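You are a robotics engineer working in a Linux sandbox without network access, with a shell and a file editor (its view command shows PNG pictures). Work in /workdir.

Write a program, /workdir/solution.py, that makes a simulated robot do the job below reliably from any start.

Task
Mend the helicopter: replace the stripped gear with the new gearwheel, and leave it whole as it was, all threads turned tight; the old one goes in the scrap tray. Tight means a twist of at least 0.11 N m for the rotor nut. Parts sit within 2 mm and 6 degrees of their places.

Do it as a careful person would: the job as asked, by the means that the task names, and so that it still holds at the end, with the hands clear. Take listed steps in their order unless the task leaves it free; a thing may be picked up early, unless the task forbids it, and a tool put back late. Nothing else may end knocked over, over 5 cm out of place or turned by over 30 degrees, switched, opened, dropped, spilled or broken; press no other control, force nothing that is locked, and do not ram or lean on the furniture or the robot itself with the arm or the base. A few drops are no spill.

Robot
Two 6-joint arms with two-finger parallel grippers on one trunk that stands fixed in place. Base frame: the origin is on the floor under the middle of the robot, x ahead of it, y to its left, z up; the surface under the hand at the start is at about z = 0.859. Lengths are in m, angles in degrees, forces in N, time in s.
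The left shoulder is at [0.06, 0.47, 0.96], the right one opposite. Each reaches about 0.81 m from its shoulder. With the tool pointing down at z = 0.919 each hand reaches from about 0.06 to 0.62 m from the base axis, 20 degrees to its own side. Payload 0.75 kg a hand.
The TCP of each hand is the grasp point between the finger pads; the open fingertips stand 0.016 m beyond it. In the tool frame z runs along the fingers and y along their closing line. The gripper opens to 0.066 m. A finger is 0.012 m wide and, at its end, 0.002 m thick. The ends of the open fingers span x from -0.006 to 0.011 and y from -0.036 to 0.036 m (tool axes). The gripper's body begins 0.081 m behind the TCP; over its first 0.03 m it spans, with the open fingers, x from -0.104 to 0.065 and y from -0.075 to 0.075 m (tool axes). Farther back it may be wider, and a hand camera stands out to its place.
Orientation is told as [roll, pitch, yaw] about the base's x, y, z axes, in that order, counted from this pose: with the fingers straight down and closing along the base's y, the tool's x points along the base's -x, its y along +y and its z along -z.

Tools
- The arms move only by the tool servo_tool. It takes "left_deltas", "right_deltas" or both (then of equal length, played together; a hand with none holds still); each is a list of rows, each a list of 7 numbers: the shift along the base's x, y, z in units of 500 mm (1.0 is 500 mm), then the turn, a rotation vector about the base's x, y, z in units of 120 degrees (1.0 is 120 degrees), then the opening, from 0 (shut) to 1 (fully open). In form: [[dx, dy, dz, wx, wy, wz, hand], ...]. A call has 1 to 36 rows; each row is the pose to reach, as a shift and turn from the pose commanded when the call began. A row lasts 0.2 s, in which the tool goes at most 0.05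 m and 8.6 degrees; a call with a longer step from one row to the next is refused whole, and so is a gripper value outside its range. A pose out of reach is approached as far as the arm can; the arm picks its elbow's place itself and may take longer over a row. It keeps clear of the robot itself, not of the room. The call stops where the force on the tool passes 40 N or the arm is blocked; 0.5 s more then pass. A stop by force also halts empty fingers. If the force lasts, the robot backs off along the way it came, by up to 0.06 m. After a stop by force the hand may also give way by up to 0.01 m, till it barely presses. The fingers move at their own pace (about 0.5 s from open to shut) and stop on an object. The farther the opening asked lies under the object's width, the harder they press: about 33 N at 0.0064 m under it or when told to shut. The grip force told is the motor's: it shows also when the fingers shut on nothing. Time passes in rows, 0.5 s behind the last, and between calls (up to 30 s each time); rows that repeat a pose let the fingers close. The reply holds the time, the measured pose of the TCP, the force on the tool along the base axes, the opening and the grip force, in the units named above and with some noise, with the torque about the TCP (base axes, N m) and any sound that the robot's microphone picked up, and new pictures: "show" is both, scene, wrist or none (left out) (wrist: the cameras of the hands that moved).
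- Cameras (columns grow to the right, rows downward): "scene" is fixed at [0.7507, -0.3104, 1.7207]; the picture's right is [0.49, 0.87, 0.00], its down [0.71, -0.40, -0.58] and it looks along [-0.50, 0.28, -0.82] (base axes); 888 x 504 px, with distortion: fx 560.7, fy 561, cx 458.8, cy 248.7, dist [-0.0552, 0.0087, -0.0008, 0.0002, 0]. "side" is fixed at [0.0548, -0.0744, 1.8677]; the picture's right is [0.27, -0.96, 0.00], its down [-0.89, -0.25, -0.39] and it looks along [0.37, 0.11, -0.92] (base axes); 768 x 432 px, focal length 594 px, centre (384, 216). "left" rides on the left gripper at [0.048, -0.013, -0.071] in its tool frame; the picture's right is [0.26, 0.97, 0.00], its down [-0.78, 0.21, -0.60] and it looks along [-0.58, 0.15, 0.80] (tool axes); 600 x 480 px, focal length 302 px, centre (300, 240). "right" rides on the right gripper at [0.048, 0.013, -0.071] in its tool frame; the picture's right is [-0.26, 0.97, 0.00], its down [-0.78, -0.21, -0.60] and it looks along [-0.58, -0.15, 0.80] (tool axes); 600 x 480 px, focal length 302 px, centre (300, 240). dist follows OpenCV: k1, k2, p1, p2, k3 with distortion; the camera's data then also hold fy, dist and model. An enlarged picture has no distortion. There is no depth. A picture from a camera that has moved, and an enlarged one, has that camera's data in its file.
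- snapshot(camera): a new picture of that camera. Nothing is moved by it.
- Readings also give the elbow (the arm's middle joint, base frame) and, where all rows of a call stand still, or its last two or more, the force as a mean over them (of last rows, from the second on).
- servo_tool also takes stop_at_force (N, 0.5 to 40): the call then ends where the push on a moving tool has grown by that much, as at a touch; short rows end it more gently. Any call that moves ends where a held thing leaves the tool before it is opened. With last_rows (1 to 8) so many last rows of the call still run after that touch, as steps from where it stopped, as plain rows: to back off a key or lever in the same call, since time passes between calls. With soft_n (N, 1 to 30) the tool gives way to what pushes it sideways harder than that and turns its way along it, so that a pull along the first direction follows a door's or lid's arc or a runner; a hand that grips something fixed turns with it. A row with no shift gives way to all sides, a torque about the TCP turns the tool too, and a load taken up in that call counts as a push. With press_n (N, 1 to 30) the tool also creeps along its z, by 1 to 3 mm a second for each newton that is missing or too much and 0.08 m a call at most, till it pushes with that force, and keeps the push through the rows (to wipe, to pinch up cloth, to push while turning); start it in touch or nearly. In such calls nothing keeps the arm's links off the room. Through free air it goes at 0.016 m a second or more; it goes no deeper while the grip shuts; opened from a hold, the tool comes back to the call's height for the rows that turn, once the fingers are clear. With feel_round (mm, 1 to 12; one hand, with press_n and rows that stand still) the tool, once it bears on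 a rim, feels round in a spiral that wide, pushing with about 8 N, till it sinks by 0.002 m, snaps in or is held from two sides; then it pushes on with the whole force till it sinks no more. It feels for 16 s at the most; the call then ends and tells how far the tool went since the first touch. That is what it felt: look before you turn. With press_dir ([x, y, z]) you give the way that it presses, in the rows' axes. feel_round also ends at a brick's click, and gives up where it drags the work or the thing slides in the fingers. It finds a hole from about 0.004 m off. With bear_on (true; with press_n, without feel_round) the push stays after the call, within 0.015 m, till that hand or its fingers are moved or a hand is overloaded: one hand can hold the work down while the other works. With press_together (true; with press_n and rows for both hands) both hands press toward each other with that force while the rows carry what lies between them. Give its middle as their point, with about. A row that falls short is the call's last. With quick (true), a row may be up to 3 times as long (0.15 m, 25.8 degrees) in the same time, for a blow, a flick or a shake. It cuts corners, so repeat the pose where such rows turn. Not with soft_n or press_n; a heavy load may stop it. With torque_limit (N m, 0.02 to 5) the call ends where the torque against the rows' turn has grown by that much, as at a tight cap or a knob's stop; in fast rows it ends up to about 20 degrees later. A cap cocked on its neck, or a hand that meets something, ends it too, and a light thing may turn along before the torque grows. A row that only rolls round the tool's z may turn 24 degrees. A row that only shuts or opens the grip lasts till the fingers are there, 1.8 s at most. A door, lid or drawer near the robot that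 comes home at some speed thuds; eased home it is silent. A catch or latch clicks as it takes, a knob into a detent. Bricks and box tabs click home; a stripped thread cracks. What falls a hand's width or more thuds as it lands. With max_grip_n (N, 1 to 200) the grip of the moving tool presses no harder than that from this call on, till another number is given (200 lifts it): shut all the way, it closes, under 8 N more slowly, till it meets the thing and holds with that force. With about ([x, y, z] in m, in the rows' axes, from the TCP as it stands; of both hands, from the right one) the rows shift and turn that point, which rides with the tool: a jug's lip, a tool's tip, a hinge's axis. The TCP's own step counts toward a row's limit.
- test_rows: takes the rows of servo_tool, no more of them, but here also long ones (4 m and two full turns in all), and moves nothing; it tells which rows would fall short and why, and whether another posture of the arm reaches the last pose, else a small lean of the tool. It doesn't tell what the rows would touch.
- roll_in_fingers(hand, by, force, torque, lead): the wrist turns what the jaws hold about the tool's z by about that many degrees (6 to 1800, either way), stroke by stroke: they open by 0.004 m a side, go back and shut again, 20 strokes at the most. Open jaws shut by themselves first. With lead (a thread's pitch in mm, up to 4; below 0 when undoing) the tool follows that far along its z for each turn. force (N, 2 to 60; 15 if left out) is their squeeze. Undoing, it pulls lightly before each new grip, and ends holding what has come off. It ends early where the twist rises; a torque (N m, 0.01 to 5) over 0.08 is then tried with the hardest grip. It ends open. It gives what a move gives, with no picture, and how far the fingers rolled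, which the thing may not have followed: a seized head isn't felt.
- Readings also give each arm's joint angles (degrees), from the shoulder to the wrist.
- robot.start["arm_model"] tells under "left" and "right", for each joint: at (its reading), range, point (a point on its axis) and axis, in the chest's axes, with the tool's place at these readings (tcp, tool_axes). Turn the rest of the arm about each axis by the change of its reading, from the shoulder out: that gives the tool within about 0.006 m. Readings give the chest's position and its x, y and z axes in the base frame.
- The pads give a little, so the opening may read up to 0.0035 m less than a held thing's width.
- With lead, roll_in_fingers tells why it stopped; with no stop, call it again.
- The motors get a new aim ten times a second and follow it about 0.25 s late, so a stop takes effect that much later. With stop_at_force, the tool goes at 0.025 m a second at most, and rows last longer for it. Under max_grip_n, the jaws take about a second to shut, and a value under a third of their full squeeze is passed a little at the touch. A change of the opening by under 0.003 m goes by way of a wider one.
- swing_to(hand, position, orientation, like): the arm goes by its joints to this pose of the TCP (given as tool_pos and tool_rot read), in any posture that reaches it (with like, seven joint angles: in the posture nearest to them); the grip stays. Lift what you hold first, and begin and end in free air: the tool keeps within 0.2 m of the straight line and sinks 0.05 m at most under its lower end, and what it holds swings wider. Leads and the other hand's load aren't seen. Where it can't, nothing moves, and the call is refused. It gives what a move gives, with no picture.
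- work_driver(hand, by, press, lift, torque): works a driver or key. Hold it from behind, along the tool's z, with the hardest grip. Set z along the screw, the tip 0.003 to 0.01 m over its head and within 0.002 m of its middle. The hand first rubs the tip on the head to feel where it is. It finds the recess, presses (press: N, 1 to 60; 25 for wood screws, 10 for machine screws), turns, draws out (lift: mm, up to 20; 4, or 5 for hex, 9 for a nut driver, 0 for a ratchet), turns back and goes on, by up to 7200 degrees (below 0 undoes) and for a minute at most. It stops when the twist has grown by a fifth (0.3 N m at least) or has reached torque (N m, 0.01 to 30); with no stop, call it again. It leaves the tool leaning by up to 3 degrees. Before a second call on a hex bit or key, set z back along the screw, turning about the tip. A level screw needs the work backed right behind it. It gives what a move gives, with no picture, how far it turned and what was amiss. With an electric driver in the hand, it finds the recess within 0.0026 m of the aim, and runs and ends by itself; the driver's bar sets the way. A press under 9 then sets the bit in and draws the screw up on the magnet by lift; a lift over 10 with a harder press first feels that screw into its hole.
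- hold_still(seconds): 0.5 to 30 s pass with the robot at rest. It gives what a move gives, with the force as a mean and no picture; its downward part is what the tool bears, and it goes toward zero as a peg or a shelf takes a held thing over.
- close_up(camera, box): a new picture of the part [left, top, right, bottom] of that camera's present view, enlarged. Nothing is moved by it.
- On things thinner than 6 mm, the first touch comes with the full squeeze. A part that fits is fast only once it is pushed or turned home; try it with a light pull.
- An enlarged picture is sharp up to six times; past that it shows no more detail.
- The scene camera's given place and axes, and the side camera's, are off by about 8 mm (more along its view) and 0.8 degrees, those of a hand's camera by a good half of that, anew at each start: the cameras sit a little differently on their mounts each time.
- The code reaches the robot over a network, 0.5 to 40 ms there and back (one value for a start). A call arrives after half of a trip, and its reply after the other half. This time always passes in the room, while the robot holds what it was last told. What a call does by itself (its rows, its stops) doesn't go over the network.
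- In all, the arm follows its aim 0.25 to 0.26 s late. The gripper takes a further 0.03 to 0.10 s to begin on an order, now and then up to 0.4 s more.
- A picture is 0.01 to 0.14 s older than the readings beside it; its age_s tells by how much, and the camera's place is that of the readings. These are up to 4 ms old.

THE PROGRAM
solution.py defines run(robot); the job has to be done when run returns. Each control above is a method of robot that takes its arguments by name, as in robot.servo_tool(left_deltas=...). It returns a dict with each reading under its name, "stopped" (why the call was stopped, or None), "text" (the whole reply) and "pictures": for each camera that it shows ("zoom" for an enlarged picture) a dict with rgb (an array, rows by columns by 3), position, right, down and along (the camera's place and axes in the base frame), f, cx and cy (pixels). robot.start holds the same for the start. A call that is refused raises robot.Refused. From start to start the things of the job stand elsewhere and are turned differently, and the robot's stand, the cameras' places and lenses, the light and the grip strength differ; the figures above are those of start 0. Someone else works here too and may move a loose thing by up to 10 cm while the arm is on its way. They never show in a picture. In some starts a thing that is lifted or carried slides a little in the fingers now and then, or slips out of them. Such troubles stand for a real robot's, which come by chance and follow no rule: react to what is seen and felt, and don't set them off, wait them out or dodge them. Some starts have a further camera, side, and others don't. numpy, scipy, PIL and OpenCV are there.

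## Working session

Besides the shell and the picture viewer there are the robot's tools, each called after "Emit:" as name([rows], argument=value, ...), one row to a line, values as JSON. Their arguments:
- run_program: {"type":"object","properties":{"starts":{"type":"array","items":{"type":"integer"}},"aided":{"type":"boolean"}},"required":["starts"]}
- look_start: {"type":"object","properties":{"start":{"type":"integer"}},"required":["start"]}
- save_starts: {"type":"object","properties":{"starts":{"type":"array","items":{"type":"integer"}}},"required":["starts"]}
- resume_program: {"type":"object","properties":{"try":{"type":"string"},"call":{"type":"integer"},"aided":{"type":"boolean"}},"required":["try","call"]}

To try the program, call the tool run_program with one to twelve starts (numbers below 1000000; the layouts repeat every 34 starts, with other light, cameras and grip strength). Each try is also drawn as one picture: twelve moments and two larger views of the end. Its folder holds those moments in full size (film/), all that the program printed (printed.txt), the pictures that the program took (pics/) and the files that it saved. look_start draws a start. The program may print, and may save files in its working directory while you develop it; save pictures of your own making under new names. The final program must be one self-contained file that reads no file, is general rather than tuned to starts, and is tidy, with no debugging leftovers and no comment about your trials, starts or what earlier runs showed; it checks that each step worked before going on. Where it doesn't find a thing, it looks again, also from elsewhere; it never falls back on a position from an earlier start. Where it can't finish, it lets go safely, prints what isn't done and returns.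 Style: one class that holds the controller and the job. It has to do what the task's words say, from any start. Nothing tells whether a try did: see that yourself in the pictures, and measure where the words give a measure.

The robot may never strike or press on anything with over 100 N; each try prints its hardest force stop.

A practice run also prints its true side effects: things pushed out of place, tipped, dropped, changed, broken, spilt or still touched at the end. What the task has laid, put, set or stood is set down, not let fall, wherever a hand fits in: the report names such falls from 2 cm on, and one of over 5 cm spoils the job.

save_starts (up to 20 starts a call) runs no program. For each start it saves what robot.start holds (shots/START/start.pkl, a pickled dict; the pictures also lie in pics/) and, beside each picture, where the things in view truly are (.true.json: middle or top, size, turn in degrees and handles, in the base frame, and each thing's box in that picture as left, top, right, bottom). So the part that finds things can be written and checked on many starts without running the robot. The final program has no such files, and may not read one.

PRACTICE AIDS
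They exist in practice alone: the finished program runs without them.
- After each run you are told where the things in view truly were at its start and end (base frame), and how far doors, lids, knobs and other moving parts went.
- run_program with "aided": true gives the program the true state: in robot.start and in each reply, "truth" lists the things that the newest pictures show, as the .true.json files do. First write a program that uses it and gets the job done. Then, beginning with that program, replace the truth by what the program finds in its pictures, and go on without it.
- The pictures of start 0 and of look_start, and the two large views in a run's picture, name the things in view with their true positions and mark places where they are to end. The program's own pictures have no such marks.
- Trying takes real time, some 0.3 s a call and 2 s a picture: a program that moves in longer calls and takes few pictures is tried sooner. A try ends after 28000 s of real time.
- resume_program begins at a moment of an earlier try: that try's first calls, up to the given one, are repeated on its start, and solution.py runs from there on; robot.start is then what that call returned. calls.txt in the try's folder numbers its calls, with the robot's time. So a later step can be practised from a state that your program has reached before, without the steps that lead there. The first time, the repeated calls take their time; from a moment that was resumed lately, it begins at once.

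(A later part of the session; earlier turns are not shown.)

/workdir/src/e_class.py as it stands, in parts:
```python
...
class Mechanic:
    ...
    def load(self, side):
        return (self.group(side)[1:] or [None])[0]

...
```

```bash
cd /workdir; tail -n +60 runs/023_start23/trace.txt | cut -c1-200 | head -50
```

```text
154   nut height 137.7
155   push miss [-0.4 -0.5 -1. ] foot [ -0.2   0.3 144.7] h -0.0 tip [  0.35  -1.42 148.32] yaw 108.7 tilt 0.8 F [-12.1, 9.3, -6.7] Tz 0.09 w 24.7 g 25.6 
156   see#26 helicopter in None True [0.46, 0.46, 0.46] [452.6 130.9 868.8] h 1.8 t 0.0 [0.445, 0.047, 0.938] -89.0 0
157   nut height 144.9
158 STEP lay_aside nut t=270
160 MISHAP lay_aside nut the left arm stopped: it fell short
161   push miss [-0.1  0.1 -0.1] foot [-264.2   99.   164.3] h -0.1 tip [-263.63   97.24  167.99] yaw 108.8 tilt 0.5 F [3.3, -3.9, 2.1] Tz -0.09 w 25.2 g 6.3 
165 TEXT ['heard: thud']
167 DROPPED nut [0.437, 0.355, 0.874] 147.0 0
167 MISHAP lay_aside nut test drop
167 grip ('left', 'nut', False) (340, 0)
171   see#29 nut in None True [-0.01, 0.33] [457.3 255.  869.6] h 1.9 t 0.0 [0.437, 0.355, 0.874] 147.0 0
173   see#30 nut in None False [0.13, 0.14] [457.3 255.  869.6] h 1.9 t 0.0 [0.437, 0.355, 0.874] 147.0 0
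175   see#31 nut in None True [0.03, 0.11, 0.8] [444.8 367.9 865.1] h 17.0 t 0.0 [0.437, 0.355, 0.874] 147.0 0
177   see#32 nut in None True [0.78] [444.7 367.5 864.9] h 17.0 t 0.0 [0.437, 0.355, 0.874] 147.0 0
177 MISHAP lay_aside nut the nut was not where it had been
177 grip ('left', 'nut', False) (280, 0)
180   see#33 nut in None True [0.81] [444.9 367.2 864.8] h 17.0 t 0.0 [0.437, 0.355, 0.874] 147.0 0
182   see#34 nut in None True [0.46, 0.46] [445.6 365.4 865.9] h 17.0 t 0.0 [0.437, 0.355, 0.874] 147.0 0
184   settle 1 [-0.6 -0.  -1. ]
186   shut tip [ -0.77 236.11  -0.02] yaw -80.3 tilt 0.6 F [-1.6, 0.0, -0.1] Tz 0.06 w 25.4 g 5.0 
187   push miss [ 1.4 -0.4  0.6] foot [  1.  233.1   6.3] h 15.1 tip [  0.66 235.68   8.6 ] yaw -80.2 tilt 0.5 F [-0.1, 0.0, -4.2] Tz -0.04 w 25.4 g 4.9 
188   push miss [ 0.8 -0.2  1.1] foot [  0.3 233.4  31.1] h 15.1 tip [  0.   235.89  33.41] yaw -80.2 tilt 0.5 F [1.5, -0.9, -4.0] Tz -0.03 w 25.4 g 5.0 
190   see#35 nut in left True [0.48] [ 0.4  0.2 17.8] h -97.3 t 179.0 [0.437, 0.354, 0.91] 147.0 0
191 spot ('left', 'nut', False) [ 86. 238.] 92
194   see#37 nut in left True [0.5] [ 0.3 -0.1 17.6] h -97.3 t 178.9 [0.524, 0.359, 0.891] -138.0 1
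195   push miss [0.5 0.4 0.8] foot [ 86.7 238.7  -2.2] h 90.3 tip [ 84.03 239.11  -0.51] yaw -5.0 tilt 1.1 F [2.1, -1.3, 5.0] Tz -0.03 w 25.4 g 4.3 
199   see#38 nut in None True [0.71] [529.7 373.9 867.8] h 92.4 t 0.0 [0.522, 0.361, 0.874] -137.0 0
199 STEP lay_aside rotor head t=351
199 grip ('left', 'rotor head', False) (-90, 0)
202   see#39 helicopter in None False [0.05, 0.07, 0.07] [453.1 131.8 868.2] h 2.0 t 0.0 [0.584, 0.064, 0.928] -29.0 74
204   see#40 helicopter in None False [0.02, 0.07, 0.05, 0.16, 0.12, 0.1] [453.1 131.8 868.2] h 2.0 t 0.0 [0.584, 0.064, 0.928] -29.0 74
206   see#41 helicopter in None False [0.03, 0.04, 0.04, 0.09, 0.13, 0.11] [453.1 131.8 868.2] h 2.0 t 0.0 [0.584, 0.064, 0.928] -29.0 74
209   see#42 helicopter in None False [0.02, 0.08, 0.05, 0.12, 0.1, 0.1] [453.1 131.8 868.2] h 2.0 t 0.0 [0.584, 0.064, 0.928] -29.0 74
214   see#44 helicopter in None False [0.07, 0.11, 0.11, 0.09, 0.13, 0.06] [556.  128.  868.2] h -118.4 t 0.0 [0.584, 0.064, 0.928] -29.0 74
216   see#45 helicopter in None False [0.06, 0.08, 0.14, 0.06, 0.07, 0.11] [535.  140.  868.2] h -112.4 t 0.0 [0.584, 0.064, 0.928] -29.0 74
218   see#46 helicopter in None False [0.05, 0.12, 0.1, 0.09, 0.1, 0.09] [634.   89.  868.2] h 64.4 t 0.0 [0.584, 0.064, 0.928] -29.0 74
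232 MISHAP lay_aside rotor head the helicopter is nowhere to be seen
232 STEP unload left t=480
232 STEP rest left t=480
233 STEP unload right t=485
233 STEP rest right t=485
```

View /workdir/runs/023_start23/film.png

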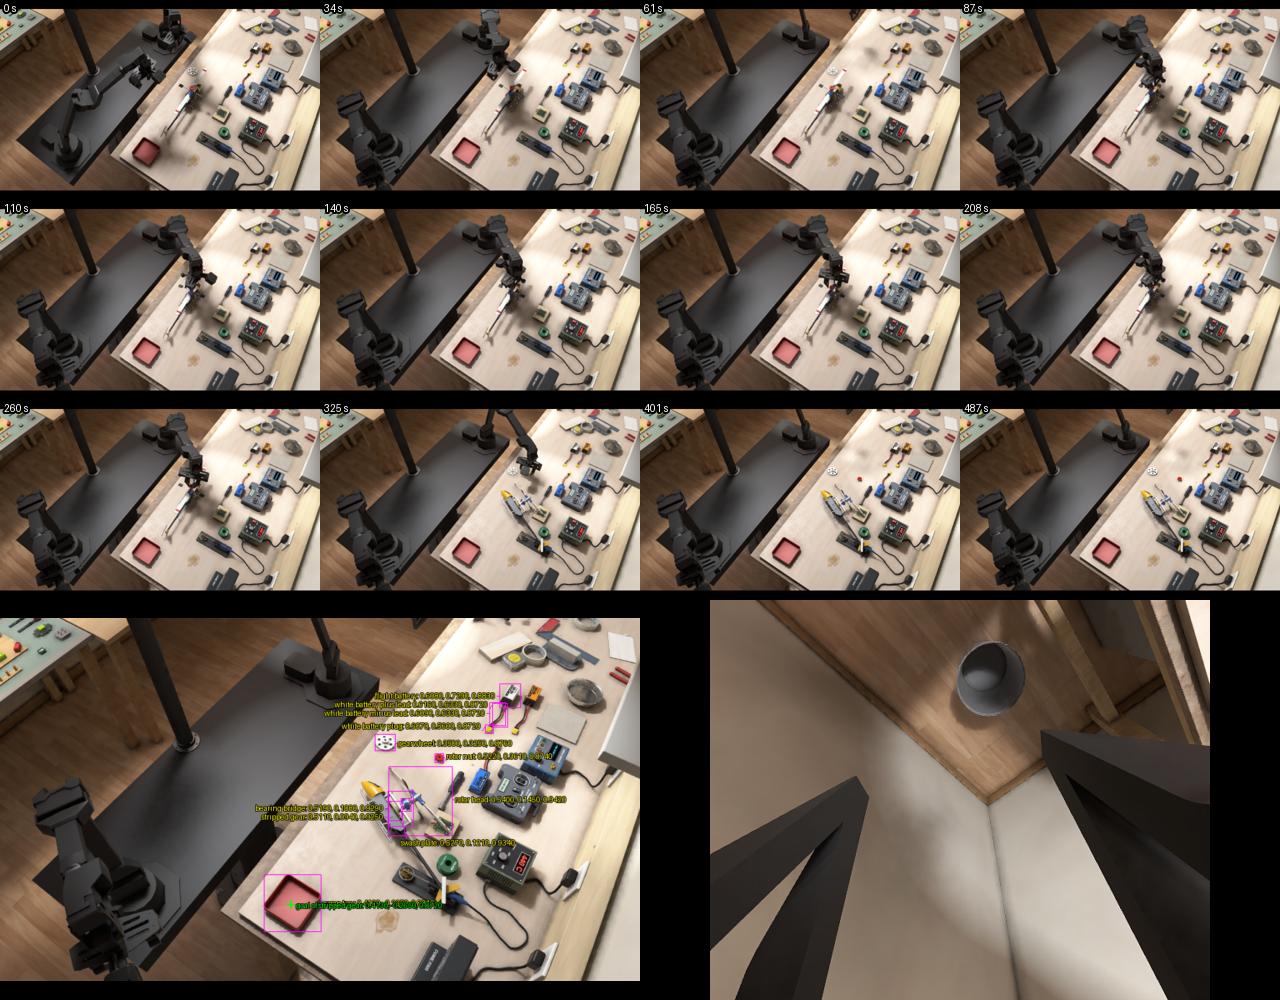

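```bash
cd /workdir; cat > my/calls.py <<'E'
import pickle,sys,numpy as np
D=pickle.load(open(sys.argv[1]+'/dev.pkl','rb')); side=sys.argv[4] if len(sys.argv)>4 else 'left'
for n,name,k,r in D['log']:
    if int(sys.argv[2])<=n<=int(sys.argv[3]):
        t={x['name']:x for x in r.get('truth') or []}.get('model helicopter')
        print(n,name,{a:(len(b) if 'deltas' in a else np.round(b,3).tolist() if isinstance(b,list) else b) for a,b in k.items()},r['clock'],r[side+'_tool_pos'],r[side+'_tool_rot'],r[side+'_joint angles'],r[side+'_wrist_force'],r['stopped'] or '',t and (t['yaw'],t['tilt']), [l[:150] for l in r['text'].split('\n') if ': ' not in l[:22] or 'heard' in l or 'note' in l])
E
python3 my/calls.py runs/023_start23 158 167 | cut -c1-520
```

```text
158 servo_tool {'left_deltas': 4, 'max_grip_n': 6.0} 269.6 [0.4443, 0.1313, 1.0347] [3.7, -0.2, 112.2] [40.1, 36.6, 0.0, 40.2, 3.3, 105.0, 153.2] [-9.7, 7.2, -4.1]  (-89.0, 0) ["left joints allow a turn about the tool's z of: [320.0, -20.0]"]
159 servo_tool {'left_deltas': 20} 273.4 [0.1741, 0.2243, 1.0511] [3.7, -1.1, 113.1] [62.4, -15.8, 0.0, 108.6, 3.6, 88.5, 175.3] [3.9, -5.1, 2.2]  (-89.0, 0) ['left hand out of reach, approached as far as the arm can: row 16 (row 16: joint 6 at its end (1 is at the shoulder); short by 0.014 m and 1.0 degrees)', "left joints allow a turn about the tool's z of: [350.0, 0.0]"]
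160 hold_still {'seconds': 1.0} 274.9 [0.1739, 0.2245, 1.0509] [3.7, -1.1, 113.1] [62.4, -15.8, 0.0, 108.7, 3.6, 88.5, 175.4] [3.4, -4.8, 1.9]  (-89.0, 0) []
161 servo_tool {'left_deltas': 4} 276.3 [0.1738, 0.2246, 1.0508] [3.7, -1.1, 113.1] [62.5, -15.8, 0.0, 108.7, 3.6, 88.5, 175.4] [3.3, -3.9, 2.1]  (-89.0, 0) ["left joints allow a turn about the tool's z of: [350.0, 0.0]"]
162 swing_to {'hand': 'left', 'position': [0.174, 0.225, 1.051], 'orientation': [3.7, -1.1, 113.1], 'like': [62.467, -15.876, 0.0, 108.688, 3.604, 88.519, 175.426]} 277.0 [0.1735, 0.2249, 1.0497] [3.7, -1.4, 113.0] [62.5, -15.7, 0.0, 108.8, 3.6, 88.6, 175.4] [-0.2, -0.8, 2.1]  (-89.0, 0) []
163 servo_tool {'left_deltas': 19} 281.4 [0.4354, 0.3555, 1.0518] [3.1, 1.4, 112.8] [15.4, 7.4, 0.0, 82.3, 3.0, 91.8, 128.2] [-8.4, 2.0, -4.3]  (-89.0, 0) ["left joints allow a turn about the tool's z of: [300.0, -40.0]"]
164 servo_tool {'left_deltas': 4} 282.7 [0.4358, 0.3555, 1.0522] [3.1, 1.4, 112.7] [15.4, 7.5, 0.0, 82.1, 3.0, 91.9, 128.1] [-8.3, 0.7, -4.6]  (-89.0, 0) ["left joints allow a turn about the tool's z of: [300.0, -40.0]"]
165 servo_tool {'left_deltas': 4} 284.3 [0.436, 0.3557, 1.0524] [3.1, 1.4, 112.7] [15.4, 7.5, 0.0, 82.1, 3.0, 91.9, 128.0] [-4.9, 0.5, -3.0]  (-89.0, 0) ["left joints allow a turn about the tool's z of: [300.0, -40.0]", 'heard: thud']
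166 servo_tool {'left_deltas': 9} 286.6 [0.4364, 0.3557, 1.0868] [3.2, 1.5, 112.4] [15.3, 8.1, 0.0, 74.6, 3.2, 98.8, 128.1] [-5.7, 0.7, -4.3]  (-89.0, 0) ["left joints allow a turn about the tool's z of: [300.0, -40.0]"]Traceback (most recent call last):
  File "/workdir/my/calls.py", line 6, in <module>
    print(n,name,{a:(len(b) if 'deltas' in a else np.round(b,3).tolist() if isinstance(b,list) else b) for a,b in k.items()},r['clock'],r[side+'_tool_pos'],r[side+'_tool_rot'],r[side+'_joint angles'],r[side+'_wrist_force'],r['stopped'] or '',t and (t['yaw'],t['tilt']), [l[:150] for l in r['text'].split('\n') if ': ' not in l[:22] or 'heard' in l or 'note' in l])
                                                                                                                             ~^^^^^^^^^
KeyError: 'clock'
```

```bash
cd /workdir; sed -i "s/^    if int(sys.argv\[2\])<=n<=int(sys.argv\[3\]):/    if int(sys.argv[2])<=n<=int(sys.argv[3]) and 'clock' in r:/" my/calls.py; python3 my/calls.py runs/023_start23 167 202 | cut -c1-200 | sed 's/servo_tool {.left_deltas.//'; python3 my/dev.py runs/023_start23 4 '[28,29,30,31,32,33,34,35]'
```

```text
168 : 4} 288.2 [0.4366, 0.3558, 1.0869] [3.2, 1.5, 112.4] [15.3, 8.1, 0.0, 74.6, 3.2, 98.8, 128.1] [-5.9, 1.2, -2.5]  (-89.0, 0) ["left joints allow a turn about the tool's z 
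169 : 19} 292.6 [0.4387, 0.2994, 1.0517] [-2.1, 2.5, 4.6] [22.8, 11.8, 0.0, 76.3, 3.0, 93.1, 27.5] [-8.7, 4.0, -4.7]  (-89.0, 0) ["left joints allow a turn about the tool's z 
170 : 6} 294.3 [0.439, 0.2884, 1.0528] [-2.8, 1.5, -15.7] [24.2, 12.8, 0.0, 74.8, 3.0, 93.6, 8.7] [-7.7, 3.6, -4.4]  (-89.0, 0) ["left joints allow a turn about the tool's z o
172 : 23} 300.0 [0.4471, 0.2498, 0.9087] [-2.6, 1.3, -14.9] [28.3, 22.0, 0.0, 89.0, 3.1, 69.8, 12.4] [-1.6, 3.2, 7.8]  (-30.0, 74) ["left joints allow a turn about the tool's 
174 : 14} 303.9 [0.4068, 0.2673, 1.0844] [-3.3, 1.1, -25.5] [28.7, 9.3, 0.0, 73.6, 3.4, 98.1, 3.6] [2.3, -1.0, -2.2]  (-29.0, 74) ["left joints allow a turn about the tool's z
176 : 14} 308.6 [0.4046, 0.4381, 1.0826] [-2.3, -2.6, -65.9] [3.3, -2.0, 0.0, 88.1, 3.4, 94.6, -62.4] [6.0, -1.4, 2.7]  None ["left joints allow a turn about the tool's z of: 
178 : 4} 310.3 [0.4045, 0.4382, 1.0826] [-2.3, -2.6, -65.9] [3.3, -2.0, 0.0, 88.1, 3.4, 94.7, -62.4] [5.4, -0.9, 1.6]  None ["left joints allow a turn about the tool's z of: [
179 : 11} 313.1 [0.4328, 0.3572, 1.0503] [-2.9, -2.3, -76.1] [15.1, 6.7, 0.0, 83.5, 3.4, 91.1, -61.1] [-7.3, 3.4, -4.9]  (-29.0, 74) ["left joints allow a turn about the tool'
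181 : 22} 318.4 [0.4353, 0.3582, 0.899] [-2.2, -1.7, -75.9] [15.3, 13.8, 0.0, 103.8, 2.8, 63.6, -62.0] [1.7, 0.8, 3.6]  (-29.0, 74) ["left joints allow a turn about the tool's
183 : 13} 322.4 [0.4371, 0.3559, 0.8855] [-2.1, -1.9, -74.5] [15.5, 15.2, 0.0, 104.5, 3.1, 61.2, -60.6] [1.1, 0.4, 2.8]  (-29.0, 74) ["left joints allow a turn about the tool'
184 : 7} 324.3 [0.4355, 0.3558, 0.8847] [-2.6, -1.7, -75.2] [15.5, 15.4, 0.0, 104.5, 3.1, 61.6, -61.3] [-2.4, 0.5, 2.4]  (-29.0, 74) ["left joints allow a turn about the tool'
185 : 3} 325.5 [0.435, 0.3558, 0.8852] [-2.8, -1.6, -75.3] [15.5, 15.4, 0.0, 104.3, 3.1, 62.0, -61.3] [-5.7, 1.8, -1.2]  (-29.0, 74) ["left joints allow a turn about the tool'
186 : 4, 'max_grip_n': 6.0} 327.8 [0.4352, 0.3552, 0.8855] [-2.8, -1.8, -75.3] [15.5, 15.4, 0.0, 104.3, 3.3, 61.9, -61.4] [-1.6, 0.0, -0.1]  (-29.0, 74) ["left joints allow a 
187 : 7} 329.7 [0.4366, 0.3547, 0.8941] [-2.8, -1.9, -75.3] [15.5, 14.8, 0.0, 103.2, 3.3, 63.5, -61.4] [-0.1, 0.0, -4.2]  (-29.0, 74) ["left joints allow a turn about the tool
188 : 8} 331.9 [0.4358, 0.3546, 0.9188] [-2.8, -2.0, -75.5] [15.5, 12.6, 0.0, 101.3, 3.3, 67.6, -61.4] [1.5, -0.9, -4.0]  (-29.0, 74) ["left joints allow a turn about the tool
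189 : 4, 'max_grip_n': 6.0} 333.2 [0.4365, 0.3549, 0.9207] [-2.8, -1.9, -75.6] [15.5, 12.6, 0.0, 100.9, 3.2, 68.0, -61.4] [-3.3, 1.3, -4.3]  (-29.0, 74) ["left joints allow a 
192 : 22} 339.1 [0.5226, 0.3593, 1.0528] [-1.7, 1.7, -2.7] [12.6, 25.9, 0.0, 54.8, 2.1, 100.7, 10.3] [-8.4, 1.7, -3.5]  None ["left joints allow a turn about the tool's z of: 
193 : 10} 341.6 [0.5236, 0.3597, 0.9019] [-1.8, 1.7, -0.8] [12.5, 28.6, 0.0, 79.6, 2.2, 73.2, 11.0] [0.9, -0.4, 2.8]  None ["left joints allow a turn about the tool's z of: [1
195 : 15} 345.4 [0.5229, 0.3618, 0.8853] [-1.5, 1.9, -0.5] [12.4, 29.7, 0.0, 81.2, 1.9, 70.8, 11.2] [2.1, -1.3, 5.0]  None ["left joints allow a turn about the tool's z of: [1
196 : 3} 346.5 [0.5207, 0.3624, 0.8851] [-1.3, 2.4, -0.4] [12.4, 29.7, 0.0, 81.1, 1.9, 71.4, 11.4] [-5.2, 0.1, -0.8]  None ["left joints allow a turn about the tool's z of: [1
197 : 4} 348.4 [0.5217, 0.3623, 0.8854] [-1.4, 2.2, -0.4] [12.4, 29.6, 0.0, 81.1, 1.9, 71.1, 11.4] [-0.8, 0.3, -1.7]  None ["left joints allow a turn about the tool's z of: [1
198 : 9} 350.8 [0.5219, 0.3624, 0.9224] [-1.5, 2.0, -0.7] [12.4, 27.3, 0.0, 77.7, 1.9, 76.8, 11.1] [-1.8, 0.8, -3.8]  None ["left joints allow a turn about the tool's z of: [1
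200 : 4} 352.5 [0.5225, 0.3621, 0.9238] [-1.5, 1.8, -0.7] [12.4, 27.1, 0.0, 77.6, 1.9, 76.8, 11.1] [3.5, 0.2, -2.7]  None ["left joints allow a turn about the tool's z of: [18
201 : 23} 357.8 [0.441, 0.1211, 1.0505] [-3.0, -0.9, -85.4] [41.4, 39.9, 0.0, 31.0, 2.9, 110.5, -43.1] [-12.9, 12.4, -7.0]  (-29.0, 74) ["left joints allow a turn about the to
54
```

View /workdir/my/m.png

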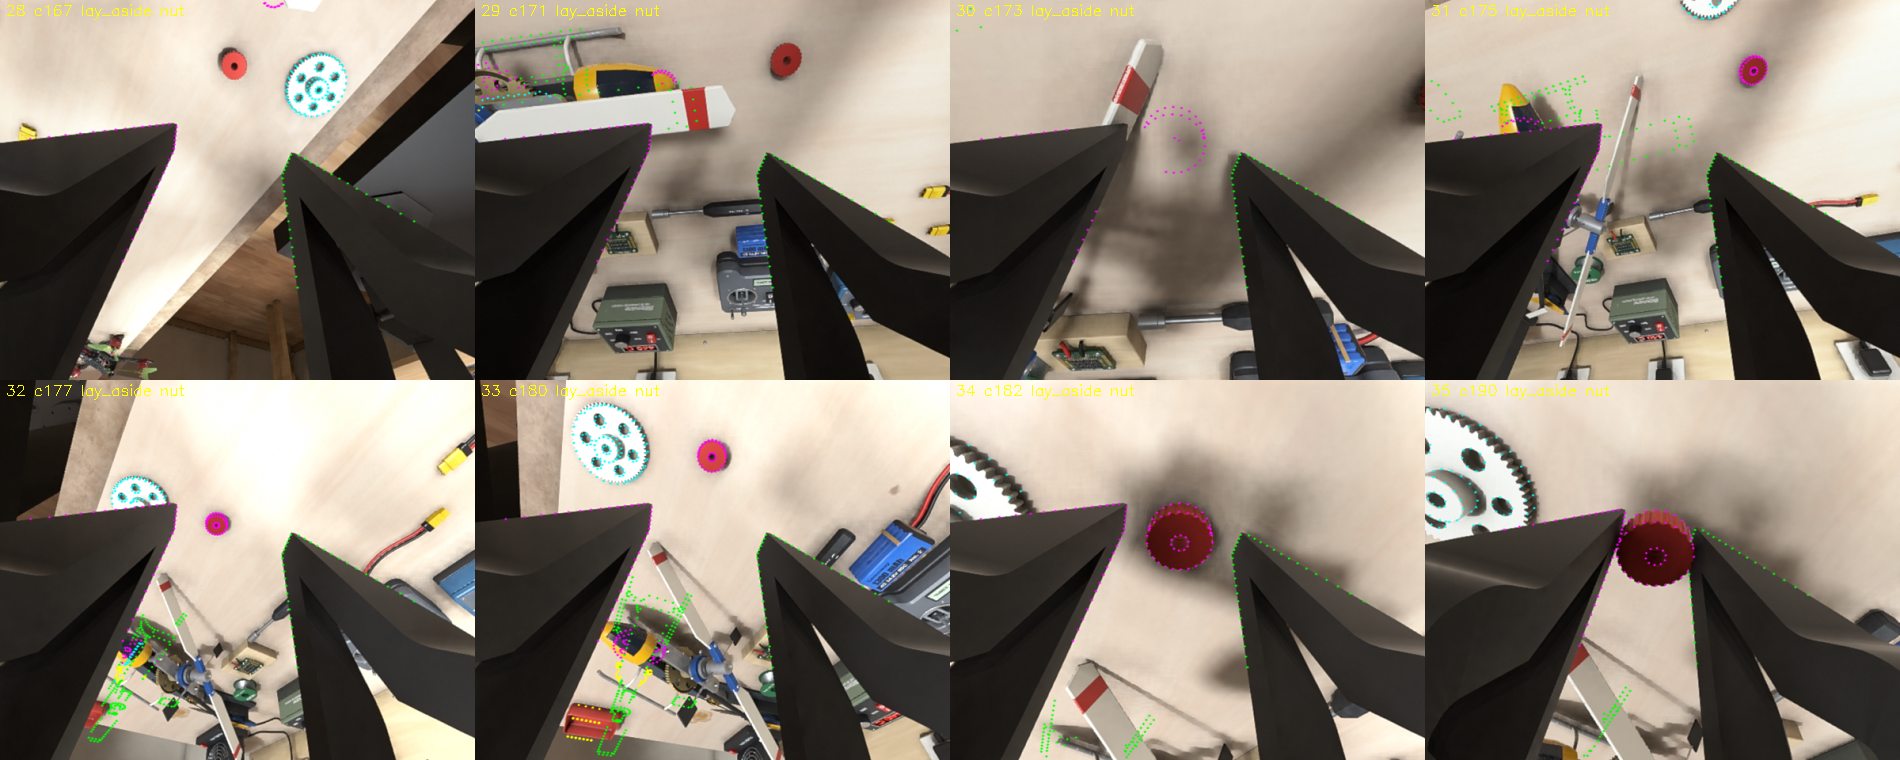

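```bash
cd /workdir; awk '/DROPPED rotor head/{c++} c>=2' runs/023_start2/trace.txt | grep -v -E 'push miss|settle' | cut -c1-175 | head -90
```

```text
263 DROPPED rotor head [0.235, 0.142, 0.867] -54.0 17
263 MISHAP lay_aside rotor head test drop
263 grip ('left', 'rotor head', False) (-90, 10)
266   see#60 rotor head in None False [0.11, 0.14, 0.19] [364.2  82.2 868. ] h 23.8 t 0.0 [0.235, 0.142, 0.867] -54.0 17
268   see#61 rotor head in None False [0.02, 0.1, 0.1, 0.1, 0.0, 0.0, 0.0, 0.09, 0.11, 0.12] [364.2  82.2 868. ] h 23.8 t 0.0 [0.235, 0.142, 0.867] -54.0 17
270   see#62 rotor head in None True [0.06, 0.14, 0.12, 0.37, 0.35, 0.35, 0.37, 0.0, 0.53] [228.5 140.2 851.7] h 34.8 t 16.2 [0.235, 0.142, 0.867] -54.0 17
272   see#63 rotor head in None True [0.64] [228.9 140.5 852.2] h 34.4 t 16.3 [0.235, 0.142, 0.867] -54.0 17
272 MISHAP lay_aside rotor head the rotor head was not where it had been
272 grip ('left', 'rotor head', False) (-90, 10)
275   see#64 rotor head in None True [0.7] [229.3 140.8 852.4] h 34.3 t 16.3 [0.235, 0.142, 0.867] -54.0 17
277   see#65 rotor head in None True [0.64] [229.3 141.5 852.9] h 34.4 t 16.3 [0.235, 0.142, 0.867] -54.0 17
280   shut tip [-156.48   73.47   -0.42] yaw -56.2 tilt 9.9 F [0.3, -0.1, 0.4] Tz -0.04 w 20.8 g 4.2 
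284   see#66 rotor head in left True [0.06, 0.61] [ 7.7 -0.1 29.6] h -92.4 t 170.0 [0.236, 0.146, 0.915] -53.0 1
285 spot ('left', 'rotor head', False) [ -2. 343.] -1
288   see#68 rotor head in left True [0.64] [ 7.4 -0.1 29.8] h -92.4 t 169.9 [0.391, 0.416, 0.896] -89.0 0
293   see#69 rotor head in None True [0.66] [388.3 409.1 868.3] h -0.8 t 0.0 [0.391, 0.416, 0.883] -90.0 0
293 STEP lay_aside swashplate t=548
293 grip ('left', 'swashplate', False) (-90, 0)
296   see#70 helicopter in None True [0.43, 0.43] [384.4  65.8 868.7] h -1.0 t 0.1 [0.396, -0.005, 0.938] -90.0 0
296   see#70 swashplate in helicopter True [0.46, 0.48] [ 0.1 -0.1 83.8] h 3.2 t 0.2 [0.395, 0.073, 0.961] -85.0 0
298   see#71 helicopter in None True [0.47] [384.1  66.  868.6] h -1.0 t 0.1 [0.396, -0.005, 0.938] -90.0 0
298   see#71 swashplate in helicopter True [0.46, 0.47, 0.47] [ 0.2 -0.1 83.7] h 4.3 t 0.2 [0.395, 0.073, 0.961] -85.0 0
310   shut tip [-0.61 -0.19 87.49] yaw -86.5 tilt 0.3 F [-0.1, 0.9, 0.1] Tz -0.05 w 33.1 g 23.2 
314   see#72 swashplate in left True [0.52] [ 3.   0.  20.1] h -90.1 t 179.3 [0.394, 0.073, 1.024] -85.0 1
314   see#72 helicopter in None True [0.48] [383.3  66.3 868.6] h -1.2 t 0.1 [0.394, -0.004, 0.938] -90.0 0
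320 DROPPED swashplate [0.233, 0.212, 0.86] -46.0 13
320 MISHAP lay_aside swashplate test drop
320 grip ('left', 'swashplate', False) (-90, 0)
323   see#75 swashplate in None True [0.04, 0.41] [227.7 206.5 857.2] h 4.1 t 0.0 [0.233, 0.212, 0.86] -46.0 13
325   see#76 swashplate in None False [0.22, 0.26] [227.7 206.5 857.2] h 4.1 t 0.0 [0.233, 0.212, 0.86] -46.0 13
327   see#77 swashplate in None True [0.41, 0.4, 0.43, 0.41, 0.44, 0.42, 0.43, 0.4, 0.4] [226.9 205.6 853. ] h 42.8 t 0.0 [0.233, 0.212, 0.86] -46.0 13
329   see#78 swashplate in None True [0.4, 0.39] [227.4 205.8 851.9] h 42.4 t 0.0 [0.233, 0.212, 0.86] -46.0 13
329 MISHAP lay_aside swashplate the swashplate was not where it had been
329 grip ('left', 'swashplate', False) (-30, 20)
333   see#79 swashplate in None True [0.39, 0.4] [226.4 205.9 851. ] h -11.5 t 0.0 [0.233, 0.212, 0.86] -46.0 13
333 MISHAP lay_aside swashplate the swashplate is turned another way
333 grip ('left', 'swashplate', False) (30, 20)
336   see#80 swashplate in None True [0.45, 0.44] [226.5 205.8 851.2] h -12.0 t 0.0 [0.233, 0.212, 0.86] -46.0 13
338   see#81 swashplate in None False [0.26, 0.29] [226.5 205.8 851.2] h -12.0 t 0.0 [0.233, 0.212, 0.86] -46.0 13
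340   see#82 swashplate in None True [0.39, 0.39, 0.43, 0.41, 0.43, 0.42, 0.43, 0.41, 0.38] [227.  205.4 849.9] h 42.9 t 0.0 [0.233, 0.212, 0.86] -46.0 13
342   see#83 swashplate in None True [0.4, 0.4] [227.  205.3 850. ] h 42.8 t 0.0 [0.233, 0.212, 0.86] -46.0 13
342 MISHAP lay_aside swashplate the swashplate was not where it had been
342 grip ('left', 'swashplate', False) (-30, 20)
346   see#84 swashplate in None True [0.41, 0.39] [226.9 205.8 850.4] h 101.0 t 0.0 [0.233, 0.212, 0.86] -46.0 13
346 MISHAP lay_aside swashplate the swashplate is turned another way
346 grip ('left', 'swashplate', False) (-90, 10)
349   see#85 swashplate in None True [0.41, 0.42] [226.7 205.4 851.1] h 43.1 t 0.0 [0.233, 0.212, 0.86] -46.0 13
349 MISHAP lay_aside swashplate the swashplate is turned another way
349 grip ('left', 'swashplate', False) (150, 0)
353   see#86 swashplate in None True [0.44, 0.43] [226.9 205.6 851.4] h 42.9 t 0.0 [0.233, 0.212, 0.86] -46.0 13
355   see#87 swashplate in None True [0.32, 0.37] [226.6 205.1 851.1] h 47.1 t 0.0 [0.233, 0.212, 0.86] -46.0 13
370   shut tip [-158.94  133.36  -11.07] yaw -163.3 tilt 0.8 F [-0.2, -0.2, 5.9] Tz 0.01 w 32.3 g 4.5 
374   see#88 swashplate in left True [0.47] [ 2.5  0.4 22.4] h 151.9 t 176.5 [0.233, 0.209, 0.904] -47.0 11
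375 spot ('left', 'swashplate', True) [-94. -64.] 179
379   see#90 swashplate in left True [0.44, 0.5] [ 3.  -0.8 21.3] h 155.7 t 170.9 [0.298, 0.013, 0.882] 87.0 5
384   see#91 swashplate in None True [0.6] [288.    4.7 868.3] h 176.6 t 0.0 [0.299, 0.011, 0.877] 88.0 0
389 fingers 0.83
391   see#93 helicopter in None True [0.14, 0.51] [387.3  69.1 868.5] h -0.7 t 0.1 [0.394, -0.004, 0.938] -90.0 0
393   see#94 helicopter in None True [0.48] [387.1  69.8 868.5] h 0.3 t 0.1 [0.394, -0.004, 0.938] -90.0 0
395   see#95 helicopter in None True [0.45, 0.45] [387.3  70.3 868.5] h 0.1 t 0.1 [0.394, -0.004, 0.938] -90.0 0
397   see#96 helicopter in None True [0.52] [387.4  70.5 868.5] h 0.2 t 0.1 [0.394, -0.004, 0.938] -90.0 0
397 grip ('right', 'swashplate', False) (-90, 0)
400   see#97 swashplate in None True [0.55] [290.    6.9 868.6] h 177.0 t 0.0 [0.299, 0.011, 0.877] 88.0 0
402   see#98 swashplate in None True [0.5] [290.4   7.5 868.8] h 177.8 t 0.0 [0.299, 0.011, 0.877] 88.0 0
405   shut tip [-94.47 -62.79   3.8 ] yaw 87.9 tilt 0.1 F [-0.8, -1.1, -0.2] Tz 0.0 w 33.7 g 6.3 
409   see#99 swashplate in right True [0.56] [ 1.8  0.  19.1] h -89.9 t 179.6 [0.299, 0.011, 0.908] 88.0 0
415 DROPPED swashplate [0.392, -0.152, 0.877] 113.0 0
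417 MISHAP lay_aside swashplate test drop
417 grip ('left', 'swashplate', False) (150, 20)
421   see#102 swashplate in None False [0.09, 0.12] [394.7 -80.2 868. ] h 177.7 t 0.0 [0.392, -0.152, 0.877] 113.0 0
423   see#103 swashplate in None False [0.04, 0.27, 0.26, 0.28, 0.32, 0.06, 0.11, 0.2, 0.25] [394.7 -80.2 868. ] h 177.7 t 0.0 [0.392, -0.152, 0.877] 113.0 0
425   see#104 swashplate in None False [0.13, 0.21, 0.23, 0.22, 0.18, 0.22, 0.22, 0.18, 0.21] [394.7 -80.2 868. ] h 177.7 t 0.0 [0.392, -0.152, 0.877] 113.0 0
427   see#105 swashplate in None False [0.1, 0.28, 0.25, 0.26, 0.28, 0.25, 0.25, 0.23, 0.31] [394.7 -80.2 868. ] h 177.7 t 0.0 [0.392, -0.152, 0.877] 113.0 0
433   see#107 swashplate in None True [0.28, 0.36, 0.31, 0.36, 0.32, 0.3, 0.22, 0.27, 0.28] [ 384.4 -168.9  860.2] h 13.0 t 0.0 [0.392, -0.152, 0.877] 113.0 0
435   see#108 swashplate in None False [0.23, 0.22] [ 384.4 -168.9  860.2] h 13.0 t 0.0 [0.392, -0.152, 0.877] 113.0 0
437   see#109 swashplate in None True [0.02, 0.37, 0.35, 0.34, 0.31, 0.25, 0.28, 0.27, 0.31] [ 387.7 -180.2  849.1] h 8.6 t 0.0 [0.392, -0.152, 0.877] 113.0 0
439   see#110 swashplate in None False [0.19, 0.2] [ 387.7 -180.2  849.1] h 8.6 t 0.0 [0.392, -0.152, 0.877] 113.0 0
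441   see#111 swashplate in None False [0.02, 0.31, 0.28, 0.31, 0.28, 0.24, 0.29, 0.26, 0.27] [ 362.5 -217.   832. ] h 18.6 t 0.0 [0.392, -0.152, 0.877] 113.0 0
443   see#112 swashplate in None False [0.16, 0.22, 0.0, 0.0, 0.0, 0.0, 0.2, 0.17, -0.04] [635.5 -34.  868. ] h 111.7 t 0.0 [0.392, -0.152, 0.877] 113.0 0
445   see#113 swashplate in None False [0.17, 0.22, 0.0, 0.0, 0.0, 0.21, 0.0, -0.04, -0.04] [637.  -53.5 850. ] h -0.0 t 0.0 [0.392, -0.152, 0.877] 113.0 0
455   see#118 swashplate in None False [0.2, 0.21, 0.19, 0.2, 0.19, 0.16, 0.18, 0.16, 0.16] [628.6 249.9 868. ] h 65.1 t 0.0 [0.392, -0.152, 0.877] 113.0 0
461 MISHAP lay_aside swashplate the swashplate is nowhere to be seen
461 STEP unload left t=951
461 STEP rest left t=951
462 STEP unload right t=956
462 STEP rest right t=956
```

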